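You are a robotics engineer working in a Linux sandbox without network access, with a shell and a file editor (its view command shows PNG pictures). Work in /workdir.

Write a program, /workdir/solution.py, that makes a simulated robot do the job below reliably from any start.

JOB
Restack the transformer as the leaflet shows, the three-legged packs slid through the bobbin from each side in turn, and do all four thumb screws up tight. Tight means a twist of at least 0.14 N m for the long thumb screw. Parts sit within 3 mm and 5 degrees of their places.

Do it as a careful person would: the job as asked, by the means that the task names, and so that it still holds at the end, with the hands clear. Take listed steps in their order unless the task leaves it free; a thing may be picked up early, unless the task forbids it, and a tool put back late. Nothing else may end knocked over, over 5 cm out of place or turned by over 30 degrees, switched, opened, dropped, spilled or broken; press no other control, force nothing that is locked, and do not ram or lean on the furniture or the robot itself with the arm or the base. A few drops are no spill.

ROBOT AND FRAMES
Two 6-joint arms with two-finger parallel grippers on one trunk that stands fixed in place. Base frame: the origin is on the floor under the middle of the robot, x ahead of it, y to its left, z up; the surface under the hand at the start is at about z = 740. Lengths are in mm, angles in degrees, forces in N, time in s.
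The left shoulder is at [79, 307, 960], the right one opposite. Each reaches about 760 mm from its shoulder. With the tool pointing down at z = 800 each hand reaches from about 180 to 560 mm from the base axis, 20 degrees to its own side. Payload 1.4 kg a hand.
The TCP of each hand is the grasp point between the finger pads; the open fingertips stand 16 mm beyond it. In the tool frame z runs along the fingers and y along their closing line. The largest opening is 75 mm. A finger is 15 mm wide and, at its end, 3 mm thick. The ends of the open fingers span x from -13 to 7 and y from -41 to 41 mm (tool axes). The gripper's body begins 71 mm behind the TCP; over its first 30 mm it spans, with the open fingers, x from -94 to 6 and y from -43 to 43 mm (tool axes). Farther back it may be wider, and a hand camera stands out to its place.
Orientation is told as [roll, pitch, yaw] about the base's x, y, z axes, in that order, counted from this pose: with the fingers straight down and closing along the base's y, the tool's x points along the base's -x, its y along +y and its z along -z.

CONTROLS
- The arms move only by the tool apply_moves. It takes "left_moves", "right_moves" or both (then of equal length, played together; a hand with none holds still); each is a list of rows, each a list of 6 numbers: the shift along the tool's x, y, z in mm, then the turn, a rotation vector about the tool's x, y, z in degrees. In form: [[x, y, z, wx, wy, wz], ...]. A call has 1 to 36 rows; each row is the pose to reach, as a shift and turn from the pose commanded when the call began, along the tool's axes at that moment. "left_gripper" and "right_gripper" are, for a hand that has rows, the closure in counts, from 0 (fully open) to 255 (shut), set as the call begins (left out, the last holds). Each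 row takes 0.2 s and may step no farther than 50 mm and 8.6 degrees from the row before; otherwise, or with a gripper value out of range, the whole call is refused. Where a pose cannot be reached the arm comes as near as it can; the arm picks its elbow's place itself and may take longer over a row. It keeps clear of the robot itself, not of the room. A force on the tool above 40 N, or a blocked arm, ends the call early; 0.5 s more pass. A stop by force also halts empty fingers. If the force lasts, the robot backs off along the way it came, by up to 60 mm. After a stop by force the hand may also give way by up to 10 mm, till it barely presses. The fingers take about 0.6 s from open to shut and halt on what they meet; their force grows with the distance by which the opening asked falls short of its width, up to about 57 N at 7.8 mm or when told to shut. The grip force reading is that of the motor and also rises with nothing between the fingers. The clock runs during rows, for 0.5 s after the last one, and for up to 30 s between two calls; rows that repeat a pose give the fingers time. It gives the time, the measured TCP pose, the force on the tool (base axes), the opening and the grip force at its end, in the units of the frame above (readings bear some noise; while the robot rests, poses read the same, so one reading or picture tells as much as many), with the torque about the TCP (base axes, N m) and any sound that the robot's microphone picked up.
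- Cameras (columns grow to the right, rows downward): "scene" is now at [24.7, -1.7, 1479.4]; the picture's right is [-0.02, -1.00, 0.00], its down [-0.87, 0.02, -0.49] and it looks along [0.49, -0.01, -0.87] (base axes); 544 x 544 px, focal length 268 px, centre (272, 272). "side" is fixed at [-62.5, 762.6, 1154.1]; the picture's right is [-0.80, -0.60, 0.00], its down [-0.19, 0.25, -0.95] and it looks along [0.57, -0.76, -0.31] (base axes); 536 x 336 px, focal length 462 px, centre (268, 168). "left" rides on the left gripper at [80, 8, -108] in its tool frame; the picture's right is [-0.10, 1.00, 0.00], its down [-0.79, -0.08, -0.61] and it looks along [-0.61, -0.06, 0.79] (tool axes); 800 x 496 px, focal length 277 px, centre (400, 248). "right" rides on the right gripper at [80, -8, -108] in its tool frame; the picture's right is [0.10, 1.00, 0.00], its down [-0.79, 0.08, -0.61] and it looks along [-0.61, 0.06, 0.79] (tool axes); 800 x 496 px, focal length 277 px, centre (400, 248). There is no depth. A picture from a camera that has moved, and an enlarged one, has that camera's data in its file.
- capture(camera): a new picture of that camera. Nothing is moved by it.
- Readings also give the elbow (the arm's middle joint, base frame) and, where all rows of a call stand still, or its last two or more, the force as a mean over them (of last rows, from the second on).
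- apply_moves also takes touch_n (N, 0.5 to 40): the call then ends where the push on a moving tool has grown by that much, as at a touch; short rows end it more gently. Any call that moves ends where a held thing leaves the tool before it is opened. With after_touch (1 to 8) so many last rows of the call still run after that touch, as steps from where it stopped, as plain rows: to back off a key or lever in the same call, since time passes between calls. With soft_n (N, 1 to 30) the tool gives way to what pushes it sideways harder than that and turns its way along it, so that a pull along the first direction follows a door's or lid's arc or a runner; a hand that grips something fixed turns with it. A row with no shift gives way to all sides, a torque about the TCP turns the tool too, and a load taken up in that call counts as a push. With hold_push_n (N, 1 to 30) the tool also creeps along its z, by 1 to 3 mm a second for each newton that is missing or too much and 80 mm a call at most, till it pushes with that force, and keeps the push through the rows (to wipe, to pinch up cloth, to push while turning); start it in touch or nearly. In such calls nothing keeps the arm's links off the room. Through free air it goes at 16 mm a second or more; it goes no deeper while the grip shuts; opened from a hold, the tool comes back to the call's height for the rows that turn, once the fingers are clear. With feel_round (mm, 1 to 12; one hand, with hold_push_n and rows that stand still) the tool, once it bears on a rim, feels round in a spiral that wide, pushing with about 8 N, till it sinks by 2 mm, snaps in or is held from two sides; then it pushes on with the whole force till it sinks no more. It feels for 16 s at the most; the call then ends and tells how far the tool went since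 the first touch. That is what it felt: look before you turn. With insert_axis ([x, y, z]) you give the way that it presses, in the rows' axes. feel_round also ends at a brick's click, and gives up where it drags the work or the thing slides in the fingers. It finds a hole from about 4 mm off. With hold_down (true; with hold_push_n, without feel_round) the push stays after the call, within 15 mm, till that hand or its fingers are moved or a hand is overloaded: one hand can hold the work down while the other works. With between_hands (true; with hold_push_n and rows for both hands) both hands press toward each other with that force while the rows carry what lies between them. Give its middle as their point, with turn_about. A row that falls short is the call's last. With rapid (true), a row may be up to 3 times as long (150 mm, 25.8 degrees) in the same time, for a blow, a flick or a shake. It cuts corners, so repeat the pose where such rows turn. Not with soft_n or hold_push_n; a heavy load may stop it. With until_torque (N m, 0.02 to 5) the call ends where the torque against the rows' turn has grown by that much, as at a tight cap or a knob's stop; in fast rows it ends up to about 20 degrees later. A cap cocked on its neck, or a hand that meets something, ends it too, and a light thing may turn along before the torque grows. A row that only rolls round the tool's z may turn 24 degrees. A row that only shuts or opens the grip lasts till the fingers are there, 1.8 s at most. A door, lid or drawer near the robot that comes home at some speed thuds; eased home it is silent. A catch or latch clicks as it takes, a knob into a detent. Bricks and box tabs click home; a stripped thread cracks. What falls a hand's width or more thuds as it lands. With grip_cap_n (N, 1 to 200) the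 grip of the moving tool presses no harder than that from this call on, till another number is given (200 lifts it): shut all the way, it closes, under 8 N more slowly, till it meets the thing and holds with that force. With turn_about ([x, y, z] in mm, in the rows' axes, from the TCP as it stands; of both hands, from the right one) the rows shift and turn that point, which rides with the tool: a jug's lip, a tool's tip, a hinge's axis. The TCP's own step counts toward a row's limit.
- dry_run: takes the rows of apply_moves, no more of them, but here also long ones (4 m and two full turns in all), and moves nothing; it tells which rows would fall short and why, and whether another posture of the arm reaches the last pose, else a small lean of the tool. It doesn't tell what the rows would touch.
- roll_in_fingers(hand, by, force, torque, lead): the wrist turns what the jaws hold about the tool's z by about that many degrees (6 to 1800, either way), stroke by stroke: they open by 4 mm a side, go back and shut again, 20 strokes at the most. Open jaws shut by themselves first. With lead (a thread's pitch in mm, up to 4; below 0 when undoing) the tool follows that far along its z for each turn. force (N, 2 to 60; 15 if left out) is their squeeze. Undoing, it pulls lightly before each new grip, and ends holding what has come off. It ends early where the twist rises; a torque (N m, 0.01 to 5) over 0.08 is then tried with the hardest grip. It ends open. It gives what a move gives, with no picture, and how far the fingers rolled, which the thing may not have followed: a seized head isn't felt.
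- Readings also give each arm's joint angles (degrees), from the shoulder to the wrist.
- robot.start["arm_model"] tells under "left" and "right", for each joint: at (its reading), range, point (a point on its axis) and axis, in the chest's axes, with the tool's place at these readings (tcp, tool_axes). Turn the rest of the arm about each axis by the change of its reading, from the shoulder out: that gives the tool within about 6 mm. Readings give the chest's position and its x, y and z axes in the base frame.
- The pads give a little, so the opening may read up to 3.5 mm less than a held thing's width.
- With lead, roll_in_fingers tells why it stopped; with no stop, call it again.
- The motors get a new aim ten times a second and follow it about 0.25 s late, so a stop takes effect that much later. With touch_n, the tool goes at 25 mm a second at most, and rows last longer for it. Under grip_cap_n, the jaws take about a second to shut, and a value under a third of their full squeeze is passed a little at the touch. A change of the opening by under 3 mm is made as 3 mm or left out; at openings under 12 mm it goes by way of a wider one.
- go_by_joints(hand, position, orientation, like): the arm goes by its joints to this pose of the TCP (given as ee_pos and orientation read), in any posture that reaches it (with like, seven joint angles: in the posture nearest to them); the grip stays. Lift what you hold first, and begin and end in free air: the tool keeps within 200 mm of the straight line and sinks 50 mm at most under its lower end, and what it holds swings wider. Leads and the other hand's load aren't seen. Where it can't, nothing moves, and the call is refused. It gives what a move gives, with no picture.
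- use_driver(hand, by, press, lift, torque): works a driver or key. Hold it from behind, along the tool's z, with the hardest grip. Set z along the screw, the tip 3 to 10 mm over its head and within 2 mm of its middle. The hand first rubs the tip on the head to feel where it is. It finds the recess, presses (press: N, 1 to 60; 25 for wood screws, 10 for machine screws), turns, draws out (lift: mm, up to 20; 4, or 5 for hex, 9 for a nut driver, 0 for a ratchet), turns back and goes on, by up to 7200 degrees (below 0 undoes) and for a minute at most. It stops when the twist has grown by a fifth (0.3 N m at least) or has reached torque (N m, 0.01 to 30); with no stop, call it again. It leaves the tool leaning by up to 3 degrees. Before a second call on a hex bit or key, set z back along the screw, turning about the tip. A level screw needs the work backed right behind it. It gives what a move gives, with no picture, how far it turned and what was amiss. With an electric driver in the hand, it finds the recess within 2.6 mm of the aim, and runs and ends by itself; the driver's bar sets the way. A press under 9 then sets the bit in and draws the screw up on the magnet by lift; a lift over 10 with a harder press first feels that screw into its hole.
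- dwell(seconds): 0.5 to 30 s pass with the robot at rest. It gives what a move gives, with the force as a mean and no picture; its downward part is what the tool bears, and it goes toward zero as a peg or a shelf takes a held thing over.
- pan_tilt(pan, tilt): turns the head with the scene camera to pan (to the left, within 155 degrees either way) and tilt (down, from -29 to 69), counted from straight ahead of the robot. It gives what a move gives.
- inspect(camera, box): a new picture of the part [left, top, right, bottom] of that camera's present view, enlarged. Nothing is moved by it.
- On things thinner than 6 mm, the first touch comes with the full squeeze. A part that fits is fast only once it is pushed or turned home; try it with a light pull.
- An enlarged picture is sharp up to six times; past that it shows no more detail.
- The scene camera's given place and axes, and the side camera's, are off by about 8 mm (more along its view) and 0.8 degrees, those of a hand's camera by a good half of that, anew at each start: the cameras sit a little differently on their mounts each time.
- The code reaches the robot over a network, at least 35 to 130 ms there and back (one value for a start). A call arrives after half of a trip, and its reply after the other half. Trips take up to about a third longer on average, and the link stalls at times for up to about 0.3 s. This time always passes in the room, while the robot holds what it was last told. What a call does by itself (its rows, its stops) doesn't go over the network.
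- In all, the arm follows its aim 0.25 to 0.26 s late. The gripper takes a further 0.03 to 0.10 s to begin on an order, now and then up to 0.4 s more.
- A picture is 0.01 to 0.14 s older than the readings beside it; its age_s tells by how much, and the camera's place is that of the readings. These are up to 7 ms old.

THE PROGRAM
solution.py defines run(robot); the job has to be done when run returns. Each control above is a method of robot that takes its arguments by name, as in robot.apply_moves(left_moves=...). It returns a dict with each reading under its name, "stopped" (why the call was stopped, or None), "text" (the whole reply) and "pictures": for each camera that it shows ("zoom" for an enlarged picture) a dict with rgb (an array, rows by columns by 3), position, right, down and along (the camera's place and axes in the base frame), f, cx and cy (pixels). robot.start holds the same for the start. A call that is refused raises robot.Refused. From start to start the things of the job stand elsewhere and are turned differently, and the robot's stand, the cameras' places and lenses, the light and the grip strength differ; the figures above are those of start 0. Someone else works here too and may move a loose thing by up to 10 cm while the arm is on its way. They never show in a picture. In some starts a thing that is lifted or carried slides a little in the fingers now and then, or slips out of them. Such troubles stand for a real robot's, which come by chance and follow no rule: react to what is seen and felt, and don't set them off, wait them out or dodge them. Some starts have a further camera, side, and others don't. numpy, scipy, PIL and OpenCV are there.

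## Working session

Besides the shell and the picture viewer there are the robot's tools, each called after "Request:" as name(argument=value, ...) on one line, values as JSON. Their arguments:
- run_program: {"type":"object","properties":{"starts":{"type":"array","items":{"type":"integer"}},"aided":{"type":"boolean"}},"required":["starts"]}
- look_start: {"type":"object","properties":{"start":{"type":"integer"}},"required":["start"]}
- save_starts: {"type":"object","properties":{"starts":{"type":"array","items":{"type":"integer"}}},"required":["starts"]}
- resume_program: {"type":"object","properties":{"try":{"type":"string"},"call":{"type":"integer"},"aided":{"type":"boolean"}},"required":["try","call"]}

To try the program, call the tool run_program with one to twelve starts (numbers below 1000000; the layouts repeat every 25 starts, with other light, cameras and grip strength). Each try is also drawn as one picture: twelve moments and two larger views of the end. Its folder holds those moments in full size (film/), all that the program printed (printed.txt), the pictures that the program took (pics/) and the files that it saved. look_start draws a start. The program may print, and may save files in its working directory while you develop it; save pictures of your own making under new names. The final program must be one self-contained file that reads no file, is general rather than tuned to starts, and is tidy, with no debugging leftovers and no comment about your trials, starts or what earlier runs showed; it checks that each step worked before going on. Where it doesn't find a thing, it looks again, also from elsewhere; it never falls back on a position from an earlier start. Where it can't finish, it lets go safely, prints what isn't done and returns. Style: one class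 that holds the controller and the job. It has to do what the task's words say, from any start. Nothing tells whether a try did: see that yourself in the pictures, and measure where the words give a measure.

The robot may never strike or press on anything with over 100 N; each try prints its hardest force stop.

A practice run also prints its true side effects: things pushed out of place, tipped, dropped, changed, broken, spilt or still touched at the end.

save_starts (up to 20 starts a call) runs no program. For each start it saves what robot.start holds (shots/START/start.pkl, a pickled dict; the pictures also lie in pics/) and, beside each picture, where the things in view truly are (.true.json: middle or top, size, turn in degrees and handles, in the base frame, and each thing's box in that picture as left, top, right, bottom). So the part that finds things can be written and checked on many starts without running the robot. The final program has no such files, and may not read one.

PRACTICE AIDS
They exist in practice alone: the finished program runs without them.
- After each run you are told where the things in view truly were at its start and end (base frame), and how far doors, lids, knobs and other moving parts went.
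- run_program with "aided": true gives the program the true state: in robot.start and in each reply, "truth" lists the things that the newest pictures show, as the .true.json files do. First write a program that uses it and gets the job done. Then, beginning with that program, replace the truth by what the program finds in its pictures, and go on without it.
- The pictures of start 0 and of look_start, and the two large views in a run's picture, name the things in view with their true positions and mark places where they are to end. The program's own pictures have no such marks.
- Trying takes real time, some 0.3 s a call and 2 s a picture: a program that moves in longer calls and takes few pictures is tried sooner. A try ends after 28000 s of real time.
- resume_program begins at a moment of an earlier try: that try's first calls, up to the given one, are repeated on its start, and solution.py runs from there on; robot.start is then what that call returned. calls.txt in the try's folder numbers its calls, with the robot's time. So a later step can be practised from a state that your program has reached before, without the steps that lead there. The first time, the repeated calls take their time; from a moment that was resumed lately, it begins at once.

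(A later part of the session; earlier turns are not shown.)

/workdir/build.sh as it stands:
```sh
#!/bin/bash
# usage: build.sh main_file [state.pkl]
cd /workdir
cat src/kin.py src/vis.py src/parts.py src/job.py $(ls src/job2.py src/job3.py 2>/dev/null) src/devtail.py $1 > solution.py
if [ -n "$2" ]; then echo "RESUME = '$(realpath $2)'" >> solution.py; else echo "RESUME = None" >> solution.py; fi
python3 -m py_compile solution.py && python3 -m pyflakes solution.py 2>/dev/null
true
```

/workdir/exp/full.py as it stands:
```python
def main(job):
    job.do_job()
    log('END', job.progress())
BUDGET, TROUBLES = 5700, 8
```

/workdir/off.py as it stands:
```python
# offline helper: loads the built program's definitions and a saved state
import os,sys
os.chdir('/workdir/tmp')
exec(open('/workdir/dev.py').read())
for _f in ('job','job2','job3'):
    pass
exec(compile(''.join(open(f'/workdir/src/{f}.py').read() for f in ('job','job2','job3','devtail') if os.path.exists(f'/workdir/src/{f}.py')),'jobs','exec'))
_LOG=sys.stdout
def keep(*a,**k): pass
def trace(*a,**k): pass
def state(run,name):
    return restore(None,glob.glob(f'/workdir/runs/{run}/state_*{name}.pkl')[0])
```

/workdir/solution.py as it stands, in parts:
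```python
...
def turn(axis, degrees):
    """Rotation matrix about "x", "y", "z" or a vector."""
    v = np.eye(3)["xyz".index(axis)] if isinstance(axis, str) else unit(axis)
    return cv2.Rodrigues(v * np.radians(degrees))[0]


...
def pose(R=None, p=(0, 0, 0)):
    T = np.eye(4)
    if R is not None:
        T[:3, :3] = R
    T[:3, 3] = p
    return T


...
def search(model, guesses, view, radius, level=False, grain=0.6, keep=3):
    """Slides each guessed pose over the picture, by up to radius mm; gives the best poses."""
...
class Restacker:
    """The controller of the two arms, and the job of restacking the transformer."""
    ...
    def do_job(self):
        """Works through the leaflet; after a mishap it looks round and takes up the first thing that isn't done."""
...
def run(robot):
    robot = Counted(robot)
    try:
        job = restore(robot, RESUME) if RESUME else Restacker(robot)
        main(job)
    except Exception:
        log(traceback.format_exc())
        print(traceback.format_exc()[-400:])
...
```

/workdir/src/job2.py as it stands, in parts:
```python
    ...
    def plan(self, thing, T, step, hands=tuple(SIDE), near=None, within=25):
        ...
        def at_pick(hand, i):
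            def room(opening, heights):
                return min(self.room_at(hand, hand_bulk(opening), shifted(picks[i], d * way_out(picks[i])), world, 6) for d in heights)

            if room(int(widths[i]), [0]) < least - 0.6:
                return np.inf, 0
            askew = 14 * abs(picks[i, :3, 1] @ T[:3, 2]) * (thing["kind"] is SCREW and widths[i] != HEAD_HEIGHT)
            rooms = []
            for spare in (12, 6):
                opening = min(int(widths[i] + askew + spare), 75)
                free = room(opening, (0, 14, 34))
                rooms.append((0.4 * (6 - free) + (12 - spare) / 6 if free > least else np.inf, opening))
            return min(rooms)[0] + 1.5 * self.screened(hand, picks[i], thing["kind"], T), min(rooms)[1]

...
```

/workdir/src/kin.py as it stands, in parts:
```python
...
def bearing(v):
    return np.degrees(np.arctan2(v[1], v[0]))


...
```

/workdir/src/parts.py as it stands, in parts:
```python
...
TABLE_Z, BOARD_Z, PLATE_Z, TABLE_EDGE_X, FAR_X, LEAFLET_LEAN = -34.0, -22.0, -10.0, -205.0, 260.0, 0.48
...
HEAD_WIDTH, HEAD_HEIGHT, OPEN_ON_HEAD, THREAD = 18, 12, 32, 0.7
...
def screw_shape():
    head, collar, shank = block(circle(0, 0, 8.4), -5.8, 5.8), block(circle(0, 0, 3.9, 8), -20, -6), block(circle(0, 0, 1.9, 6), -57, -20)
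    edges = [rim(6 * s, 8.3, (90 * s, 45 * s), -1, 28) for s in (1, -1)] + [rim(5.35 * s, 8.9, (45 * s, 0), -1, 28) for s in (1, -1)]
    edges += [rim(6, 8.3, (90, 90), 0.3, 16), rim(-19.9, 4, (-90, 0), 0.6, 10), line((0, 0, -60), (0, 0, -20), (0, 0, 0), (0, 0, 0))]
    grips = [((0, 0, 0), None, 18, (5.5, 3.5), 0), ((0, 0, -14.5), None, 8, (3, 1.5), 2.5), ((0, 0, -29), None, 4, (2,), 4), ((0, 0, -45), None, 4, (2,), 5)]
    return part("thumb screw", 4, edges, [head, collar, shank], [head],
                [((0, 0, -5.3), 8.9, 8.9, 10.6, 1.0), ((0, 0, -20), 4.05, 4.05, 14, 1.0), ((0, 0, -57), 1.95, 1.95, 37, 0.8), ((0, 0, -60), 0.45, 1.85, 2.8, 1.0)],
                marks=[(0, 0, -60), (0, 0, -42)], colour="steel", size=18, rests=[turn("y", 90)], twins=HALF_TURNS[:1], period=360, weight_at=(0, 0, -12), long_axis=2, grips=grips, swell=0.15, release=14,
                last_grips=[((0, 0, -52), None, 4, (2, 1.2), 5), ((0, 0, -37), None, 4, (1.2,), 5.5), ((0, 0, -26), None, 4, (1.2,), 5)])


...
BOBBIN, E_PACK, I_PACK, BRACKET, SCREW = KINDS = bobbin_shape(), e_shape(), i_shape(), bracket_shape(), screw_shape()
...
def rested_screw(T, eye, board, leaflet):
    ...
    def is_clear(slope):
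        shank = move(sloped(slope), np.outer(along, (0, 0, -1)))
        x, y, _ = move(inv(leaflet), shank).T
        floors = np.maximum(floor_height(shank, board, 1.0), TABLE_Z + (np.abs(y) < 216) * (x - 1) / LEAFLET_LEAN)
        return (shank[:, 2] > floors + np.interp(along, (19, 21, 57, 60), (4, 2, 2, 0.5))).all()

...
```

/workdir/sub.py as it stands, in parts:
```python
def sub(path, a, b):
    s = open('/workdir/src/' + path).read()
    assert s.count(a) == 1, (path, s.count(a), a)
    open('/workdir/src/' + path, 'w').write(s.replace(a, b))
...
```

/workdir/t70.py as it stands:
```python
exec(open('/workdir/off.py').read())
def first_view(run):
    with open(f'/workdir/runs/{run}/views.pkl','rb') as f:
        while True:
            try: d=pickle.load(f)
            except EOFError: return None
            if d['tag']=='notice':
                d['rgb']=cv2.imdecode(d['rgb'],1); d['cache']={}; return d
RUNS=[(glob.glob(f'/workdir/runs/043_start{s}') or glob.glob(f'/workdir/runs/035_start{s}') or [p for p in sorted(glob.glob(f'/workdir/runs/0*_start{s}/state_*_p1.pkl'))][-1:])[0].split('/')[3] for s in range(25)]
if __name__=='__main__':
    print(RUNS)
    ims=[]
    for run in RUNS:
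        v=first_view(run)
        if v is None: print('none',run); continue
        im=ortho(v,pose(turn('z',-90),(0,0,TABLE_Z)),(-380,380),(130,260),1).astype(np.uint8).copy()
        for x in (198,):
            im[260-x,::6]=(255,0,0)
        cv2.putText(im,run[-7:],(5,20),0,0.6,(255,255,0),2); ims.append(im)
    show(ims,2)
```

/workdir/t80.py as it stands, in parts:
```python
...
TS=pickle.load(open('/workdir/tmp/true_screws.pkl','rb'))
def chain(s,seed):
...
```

```bash
cd /workdir && cat > tmp/e1.py <<'EOF'
from sub import *
sub('parts.py', "(np.abs(y) < 216) * (x - 1) / LEAFLET_LEAN", "(np.abs(y) < 216) * (x + 2) / LEAFLET_LEAN")
sub('parts.py', "((0, 0, -29), None, 4, (2,), 4), ((0, 0, -45), None, 4, (2,), 5)]", "((0, 0, -29), None, 4, (4, 2), 3.6), ((0, 0, -45), None, 4, (4, 2), 4.6)]")
sub('parts.py', "last_grips=[((0, 0, -52), None, 4, (2, 1.2), 5), ((0, 0, -37), None, 4, (1.2,), 5.5), ((0, 0, -26), None, 4, (1.2,), 5)])",
    "last_grips=[((0, 0, -52), None, 4, (4, 2, 1.2), 4.6), ((0, 0, -37), None, 4, (4, 1.2), 4.8), ((0, 0, -26), None, 4, (1.2,), 5)])")
sub('job2.py', """            rooms = []
            for spare in (12, 6):
                opening = min(int(widths[i] + askew + spare), 75)
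                free = room(opening, (0, 14, 34))
                rooms.append((0.4 * (6 - free) + (12 - spare) / 6 if free > least else np.inf, opening))
""", """            rooms, spares = [], (20, 12, 6) if thing["kind"] is SCREW and widths[i] < HEAD_HEIGHT else (12, 6)
            for k, spare in enumerate(spares):
                opening = min(int(widths[i] + askew + spare), 75)
                free = room(opening, (0, 14, 34))
                rooms.append((0.4 * (6 - free) + k / (len(spares) - 1) if free > least else np.inf, opening))
""")
EOF
PYTHONPATH=. python3 tmp/e1.py && ./build.sh exp/full.py && cat t84.py && cat t80.py && cat t72.py
```

```text
exec(open('/workdir/off.py').read())
def log(*a): pass
def looks(run):
    job=state(run,'p1'); done=set()
    for v in views(run):
        if v['tag']=='look' and v['call'] not in done:
            done.add(v['call'])
            job.things=[dict(t,kind=KINDS[t['kind']]) for t in v['things']]
            mid=on_level(v,np.array(v['rgb'].shape[1::-1])/2,BOARD_Z)
            th=min([t for t in job.things if not t['placed']],key=lambda t:np.linalg.norm(project(v,move(t['T'],t['kind']['points']).mean(0))[0]-np.array(v['rgb'].shape[1::-1])/2))
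            yield job,v,th
if __name__=='__main__':
  ims=[]
  for a in sys.argv[1:]:
    run,calls=a.split(':'); calls=[int(c) for c in calls.split(',')]
    for job,v,th in looks('044_start'+run):
        if v['call'] not in calls: continue
        part=crop(v,th['T'][:3,3],87,job.known_solids(th)); sc=scale_for(v,th['T'][:3,3],0.6)[0]
        f0=refine(SCREW,th['T'],[part],(4,4,2,5,5,8)); f0=polish(SCREW,f0,[part],(4,4,2,5,5,8),f0['T'])
        s1,T1=job.refit(th,v,12)
        uv=project(v,th['T'][:3,3])[0]; f2=fit_lying(SCREW,uv,v,job.known_solids(th),job.board,job.leaflet); T2=job.settled(SCREW,f2.get('T',T1),v)
        tr=[np.r_[np.array(t['centre'])-v['foot'],t['tilt']] for t in v['truth'] if 'long' in t['name'] and np.linalg.norm(np.array(t['centre'])-v['foot']-th['T'][:3,3])<45]
        d=lambda T:(move(T,(0,0,-27)).round(),round(np.degrees(np.arccos(T[2,2]))))
        print(run,v['call'],'prior %.2f'%f0['match'],np.ravel(colour_shares(SCREW,f0['T'],part,sc,0)).round(2),'refit %.2f'%s1,d(T1),'anew %.2f'%f2['score'],d(T2),tr)
        im=draw(v,[(SCREW,f0['T']),(SCREW,T1),(SCREW,T2)],gain=1.4); cm=colour_map(v,'steel',1.0)
        c=project(v,move(th['T'],(0,0,-25)))[0].astype(int); h=int(55*v['f']/project(v,th['T'][:3,3])[1]); sl=np.s_[max(c[1]-h,0):c[1]+h,max(c[0]-h,0):c[0]+h]
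        ims+=[cv2.resize(im[sl],(350,350),interpolation=cv2.INTER_AREA),cv2.resize((cm[sl]*255).astype(np.uint8),(350,350))]
  show(ims,4)
exec(open('/workdir/t70.py').read().split("if __name__")[0])
import pickle
log=lambda *a:None
TS=pickle.load(open('/workdir/tmp/true_screws.pkl','rb'))
def chain(s,seed):
    rng=np.random.default_rng(seed)
    run=RUNS[s]; job=state(run,'p1')
    things,job.leaflet=pickle.load(open(f'first_{run}.pkl','rb'))
    job.things=[dict(t,kind=KINDS[t['kind']]) for t in things]
    ts=TS[s]
    if ts: job.things=[t for t in job.things if t['kind'] is not SCREW]+[{'kind':SCREW,'T':T,'placed':False} for T in ts]
    for t in job.things:
        if seed and not t['kind']['rails']: t['T']=twisted(t['T'],rng.normal(size=6)*[1.2,1.2,0,0,0,2.5])
        if t['kind'] is SCREW: t['T']=rested_screw(t["T"],t["T"][:3,3]+[0,0,500],ORIGIN,job.leaflet)
    def fail(*a): raise RuntimeError('none')
    job.view_from_above=job.search_for=fail
    out=[]; t0=time.time()
    for step in leaflet_steps():
        kind=step['kind']
        if kind is SCREW and not job.loose(kind): break
        if kind['rails']:
            job.things=[t for t in job.things if not t['kind']['rails']]; job.work=STACK; continue
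        for k in range(4):
            try: thing,mv,plan=job.choose(step)
            except RuntimeError:
                out.append('FAIL %s %s'%(kind['name'][:3],[t['T'][:3,3].round().tolist() for t in job.loose(kind)])); 
                if job.loose(kind): job.loose(kind)[0].update(placed=True,T=step['poses'][0],goal=step['poses'][0])
                break
            if plan['cost']>7.5 or plan['cornered']: out.append('%s%s%s w%d %.1f %s'%(kind['name'][:3],'' if mv is step else '>','C'*plan['cornered'],plan['width'],plan['cost'],thing['T'][:2,3].round().astype(int).tolist()))
            thing['T']=plan['goal']
            if mv is not step and kind['long_axis']==0 and plan['goal'][2,2]>0.7: thing['T']=laid_down(kind,turn('z',bearing(plan['goal'][:3,0])),plan['goal'][:2,3],ORIGIN)
            if mv is step:
                thing.update(placed=True,goal=plan['goal'],T=lifted(plan['goal'],-17*(kind is SCREW))); break
        else: out.append('LOOP '+kind['name'])
    print(s,seed,bool(ts),round(time.time()-t0),'; '.join(out),flush=True)
if __name__=='__main__':
    for s in sys.argv[2:]: chain(int(s),int(sys.argv[1]))
exec(open('/workdir/t70.py').read().split("if __name__")[0])
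import pickle
L=[]
def log(*a):
    if a[0]=='  found': L.append(a)
for run in [RUNS[int(s)] for s in sys.argv[1:]]:
    job=state(run,'p1'); v=first_view(run)
    job.things=[]; job.rails=[]; job.ghosts=[]; v["cover"]=v["cover"]+moved_solids(inv(job.foot_pose()),TRUNK["solids"]); L.clear(); t0=time.time(); job.leaflet=find_leaflet(v)
    job.discover(v,KINDS)
    foot=v['foot']; tr=[(t['name'],np.array(t['centre'])-foot) for t in (v['truth'] or []) if 'board' not in t['name'] and 'foot' not in t['name'] and 'corners' not in t] if foot is not None else []
    bad=[]; cs=[]
    for t in job.things:
        c=move(t['T'],(0,0,-27 if t['kind'] is SCREW else 0)); d=min([np.linalg.norm((p-c)[:2]) for n,p in tr],default=0); cs.append(c)
        if d>9 or (t['kind']['rails'] and t['T'][2,2]<0.98): bad.append((t['kind']['name'][:5],c.round().tolist(),round(d)))
    miss=[(n[:5],p.round().tolist()) for n,p in tr if min(np.linalg.norm((p-c)[:2]) for c in cs)>9 and abs(p[1])<520]
    print(run,[job.missing(k) for k in KINDS],'bad',bad,'miss',miss,twist(job.leaflet,ORIGIN)[[0,1,5]].round(),round(time.time()-t0),flush=True)
    pickle.dump(([_flat(t) for t in job.things],job.leaflet),open(f'first_{run}.pkl','wb'))
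```

```bash
cd /workdir && export OMP_NUM_THREADS=1 OPENBLAS_NUM_THREADS=1 && (timeout 200 python3 t84.py 18:128 13:93,103 23:187 > tmp/o1.txt 2>&1; timeout 300 python3 t80.py 0 13 23 0 10 >> tmp/o1.txt 2>&1) & 
cd /workdir && export OMP_NUM_THREADS=1 OPENBLAS_NUM_THREADS=1 && timeout 400 python3 t72.py 0 1 5 6 8 10 12 13 15 16 18 19 21 23 24 > tmp/o2.txt 2>&1; wait; cat tmp/o1.txt tmp/o2.txt
```

```text
18 128 prior 0.23 [0.84 0.64] refit 0.55 (array([151., -65., -24.]), 93) anew 0.57 (array([160., -67., -28.]), 83) [array([159., -66., -28.,  83.])]
13 93 prior 0.28 [0.71 0.35] refit 0.40 (array([ 139., -106.,  -16.]), 83) anew 0.66 (array([ 156., -126.,  -22.]), 71) [array([ 157., -124.,  -16.,   81.])]
13 103 prior 0.14 [0.47 0.1 ] refit 0.41 (array([ 159., -127.,  -18.]), 78) anew 0.63 (array([ 155., -120.,  -22.]), 71) [array([ 157., -124.,  -16.,   81.])]
23 187 prior 0.40 [0.71 0.26] refit 0.65 (array([ 158., -186.,  -22.]), 71) anew 0.63 (array([ 158., -186.,  -21.]), 72) [array([ 158., -183.,  -17.,   81.])]
13 0 True 23 bra> w2 7.6 [80, -407]
23 0 True 60 thu>C w12 6.2 [126, -51]; thu>C w12 6.4 [156, 144]; thu>C w4 19.3 [138, -166]
0 0 True 61 thu>C w12 11.7 [142, -163]
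10 0 True 35 
035_start0 [0, 0, 0, 0, 1] bad [] miss [('long ', [135.0, -189.0, -16.0])] [221. -25.  -6.] 42
035_start1 [0, 0, 0, 0, 1] bad [] miss [] [230.  12. -10.] 26
043_start5 [0, 0, 0, 0, 0] bad [] miss [] [187.   0.   0.] 29
035_start6 [0, 0, 0, 0, 0] bad [] miss [] [217. -29.   5.] 31
035_start8 [0, 0, 0, 0, 1] bad [] miss [] [228.  32.  10.] 24
035_start10 [0, 0, 0, 0, 1] bad [] miss [('long ', [89.0, -217.0, -13.0])] [220.  -3.  -5.] 28
035_start12 [0, 0, 0, 0, 0] bad [] miss [] [196.  64.   4.] 25
035_start13 [0, 0, 0, 0, 2] bad [] miss [('long ', [162.0, -225.0, -21.0]), ('long ', [157.0, -124.0, -16.0])] [190.  52.   0.] 22
043_start15 [0, 0, 0, 0, 1] bad [] miss [('long ', [-163.0, -247.0, -20.0])] [ 212. -113.    3.] 25
043_start16 [0, 0, 0, 0, 1] bad [] miss [] [225.  27.  -7.] 24
043_start18 [0, 0, 0, 0, 1] bad [] miss [] [188.   0.   0.] 22
043_start19 [0, 0, 0, 0, 0] bad [] miss [] [188.   0.   0.] 25
043_start21 [0, 0, 0, 0, 1] bad [] miss [('long ', [146.0, -272.0, -20.0])] [239.  13.  -8.] 23
043_start23 [0, 0, 0, 0, 0] bad [('thumb', [181.0, -158.0, -28.0], 31)] miss [('long ', [159.0, -181.0, -16.0])] [188.   4.   0.] 23
043_start24 [0, 0, 0, 0, 0] bad [] miss [] [189.   4.   0.] 29
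```

```bash
cd /workdir && export OMP_NUM_THREADS=1 OPENBLAS_NUM_THREADS=1 && python3 - <<'EOF'
from sub import *
sub('parts.py', "(np.abs(y) < 216) * (x + 2) / LEAFLET_LEAN", "(np.abs(y) < 216) * (x + 6) / LEAFLET_LEAN")
EOF
./build.sh exp/full.py; (timeout 200 python3 t84.py 18:128 13:93,103 23:187,192 > tmp/o1.txt 2>&1 ) &
cd /workdir; python3 - <<'EOF' > tmp/o2.txt 2>&1
exec(open('/workdir/t80.py').read().split("if __name__=='__main__':\n    for s in sys.argv[2:]")[0])
for s in (13,23):
    print(s,[ (T[:3,3].round().tolist(), round(bearing(-T[:3,2]))) for T in TS[s]])
EOF
wait; cat tmp/o1.txt tmp/o2.txt; cat t75.py
```

```text
18 128 prior 0.23 [0.84 0.64] refit 0.55 (array([151., -65., -24.]), 93) anew 0.57 (array([160., -67., -28.]), 83) [array([159., -66., -28.,  83.])]
13 93 prior 0.28 [0.71 0.35] refit 0.40 (array([ 139., -106.,  -16.]), 83) anew 0.66 (array([ 157., -125.,  -18.]), 80) [array([ 157., -124.,  -16.,   81.])]
13 103 prior 0.14 [0.47 0.1 ] refit 0.41 (array([ 159., -132.,  -14.]), 89) anew 0.63 (array([ 155., -120.,  -22.]), 71) [array([ 157., -124.,  -16.,   81.])]
23 187 prior 0.40 [0.71 0.26] refit 0.65 (array([ 158., -188.,  -18.]), 80) anew 0.63 (array([ 158., -188.,  -17.]), 81) [array([ 158., -183.,  -17.,   81.])]
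23 192 prior 0.00 [0. 0.] refit 0.00 (array([ 158., -186.,  -22.]), 70) anew 0.00 (array([ 157., -189.,  -19.]), 76) [array([ 158., -183.,  -17.,   81.])]
13 [([56.0, -245.0, -13.0], 61), ([-40.0, -216.0, -11.0], 179)]
23 [([126.0, -51.0, -12.0], 115), ([156.0, 144.0, -21.0], -107), ([67.0, -211.0, -13.0], 75), ([138.0, -166.0, -7.0], -36)]
exec(open('/workdir/t70.py').read().split("if __name__")[0])
import pickle
log=lambda *a:None
def setup(s):
    run=RUNS[s]; job=state(run,'p1')
    things,job.leaflet=pickle.load(open(f'first_{run}.pkl','rb'))
    job.things=[dict(t,kind=KINDS[t['kind']]) for t in things]
    job.things=[t for t in job.things if t['kind'] is SCREW]; job.work=STACK
    return job
if __name__=='__main__':
  for s in map(int,sys.argv[1:]):
    job=setup(s); print('layout',s,job.foot_pose()[:3,3].round(),twist(job.leaflet,ORIGIN)[[0,1,5]].round())
    for t in job.things:
        if t['T'][0,3]<125: continue
        print(' screw head',t['T'][:3,3].round(1),'axis',t['T'][:3,2].round(2))
        picks,widths,costs=grip_options(SCREW,t['T'],True); world=job.surroundings(without=t)
        parts={'table':bulk([(TABLE,lifted(job.board,-1))]),'board':bulk([(FIXTURE,lifted(job.board,-1))]),'leaf':bulk([(LEAFLET,job.leaflet)]),'work':bulk([(job.work,ORIGIN)]),'others':bulk(job.items(t))}
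        for hand in SIDE:
            q=job.joints_for(hand,picks); r=np.minimum(reserve(q),reserve(job.joints_for(hand,shifted(picks,40*way_out(picks))))+3)
            for w in (18,12,8,4):
                idx=np.flatnonzero((r>2)&(widths==w))
                if not len(idx): continue
                rooms=np.array([min(job.room_at(hand,hand_bulk(int(w)+6),shifted(picks[i],d*way_out(picks[i])),world,6) for d in (0,14,34)) for i in idx])
                k=np.argmax(rooms+0.01*r[idx]); i=idx[k]
                lim={n:round(min(clearance(hand_bulk(int(w)+6),shifted(picks[i],d*way_out(picks[i])),b,6) for d in (0,14,34)),1) for n,b in parts.items()}
                print('   ',hand,'w',w,'able',len(idx),(r[idx]>4).sum(),'ok',(rooms>1.2).sum(),((rooms>1.2)&(r[idx]>4)).sum(),'best',rooms[k].round(1),'res',r[i].round(1),'z',picks[i][:3,2].round(2),lim)
```

```bash
cd /workdir && export OMP_NUM_THREADS=1 OPENBLAS_NUM_THREADS=1 && cat > t87.py <<'EOF'
exec(open('/workdir/t80.py').read().split("if __name__=='__main__':\n    for s in sys.argv[2:]")[0])
def scr(x,y,h): return pose(turn('z',h+180)@turn('y',90),(x,y,-13))
TS[13]+= [scr(131,-133,15),scr(137.7,-219,-14)]
TS[23][3]=scr(135,-175,-19)
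for s in sys.argv[2:]: chain(int(s),int(sys.argv[1]))
EOF
(timeout 250 python3 t87.py 0 13 > tmp/o1.txt 2>&1 &  timeout 250 python3 t87.py 0 23 > tmp/o2.txt 2>&1; wait); cat tmp/o1.txt tmp/o2.txt
cat > final.py <<'EOF'
"""Builds the clean solution.py from src/."""
import re, subprocess, sys
out = sys.argv[1] if len(sys.argv) > 1 else '/workdir/solution.py'
text = ''.join(open('/workdir/src/%s.py' % n).read() for n in ('kin', 'vis', 'parts', 'job', 'job2', 'job3'))
text = ''.join(l for l in text.splitlines(True) if not l.rstrip().endswith('#D'))
text = text.rstrip('\n') + '\n\n\ndef run(robot):\n    Restacker(robot).do_job()\n'
compile(text, out, 'exec')
open(out, 'w').write(text)
print(len(text.splitlines()), 'lines'); print(subprocess.run([sys.executable, '-m', 'pyflakes', out], capture_output=True, text=True))
print([l for l in text.splitlines() if re.search(r'\b(log|keep|truths|tell|checkpoint|trace)\(', l) and 'np.log' not in l])
EOF
python3 final.py tmp/clean.py; head -30 tmp/clean.py
```

```text
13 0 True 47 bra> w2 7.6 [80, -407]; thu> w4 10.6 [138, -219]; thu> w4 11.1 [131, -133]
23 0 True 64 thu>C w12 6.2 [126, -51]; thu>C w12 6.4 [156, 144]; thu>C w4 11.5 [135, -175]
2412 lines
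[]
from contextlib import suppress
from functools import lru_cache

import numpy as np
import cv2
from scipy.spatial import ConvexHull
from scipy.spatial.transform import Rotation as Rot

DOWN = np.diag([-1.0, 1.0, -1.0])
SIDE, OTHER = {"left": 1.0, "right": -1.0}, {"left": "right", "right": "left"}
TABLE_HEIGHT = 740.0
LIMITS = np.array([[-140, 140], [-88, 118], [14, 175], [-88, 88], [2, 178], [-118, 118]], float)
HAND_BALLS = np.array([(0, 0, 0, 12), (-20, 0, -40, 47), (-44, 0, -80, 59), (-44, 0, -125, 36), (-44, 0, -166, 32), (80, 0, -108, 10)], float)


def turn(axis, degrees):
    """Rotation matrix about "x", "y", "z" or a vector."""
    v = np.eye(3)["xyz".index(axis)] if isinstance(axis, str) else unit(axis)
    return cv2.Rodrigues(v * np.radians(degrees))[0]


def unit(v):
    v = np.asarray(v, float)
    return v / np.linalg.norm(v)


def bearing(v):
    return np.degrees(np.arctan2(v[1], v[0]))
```

```bash
cd /workdir && for s in 14 16 17 20 22; do tail -n 2 runs/043_start$s/log.txt | cut -c1-150 | grep '^\[' | tail -1; grep '^\[' runs/043_start$s/log.txt | tail -1 | cut -c1-60; done; sed -i 's/BUDGET, TROUBLES = 5700, 8/BUDGET, TROUBLES = 6500, 9/' exp/full.py; ./build.sh exp/full.py; tail -5 solution.py; rm -rf tmp/src_v10; cp -r src tmp/src_v10
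```

```text
[5704 c1041 t1878 cpu 275] Traceback (most recent call last)
[5702 c1094 t2040 cpu 305] Traceback (most recent call last)
[4855 c 949 t1776 cpu 222] END 27
[4855 c 949 t1776 cpu 222] END 27
[5700 c1024 t1872 cpu 245] END 27
[5700 c1024 t1872 cpu 245] END 27
[5409 c1090 t1974 cpu 273] END 27
[5409 c1090 t1974 cpu 273] END 27
def main(job):
    job.do_job()
    log('END', job.progress())
BUDGET, TROUBLES = 6500, 9
RESUME = None
```

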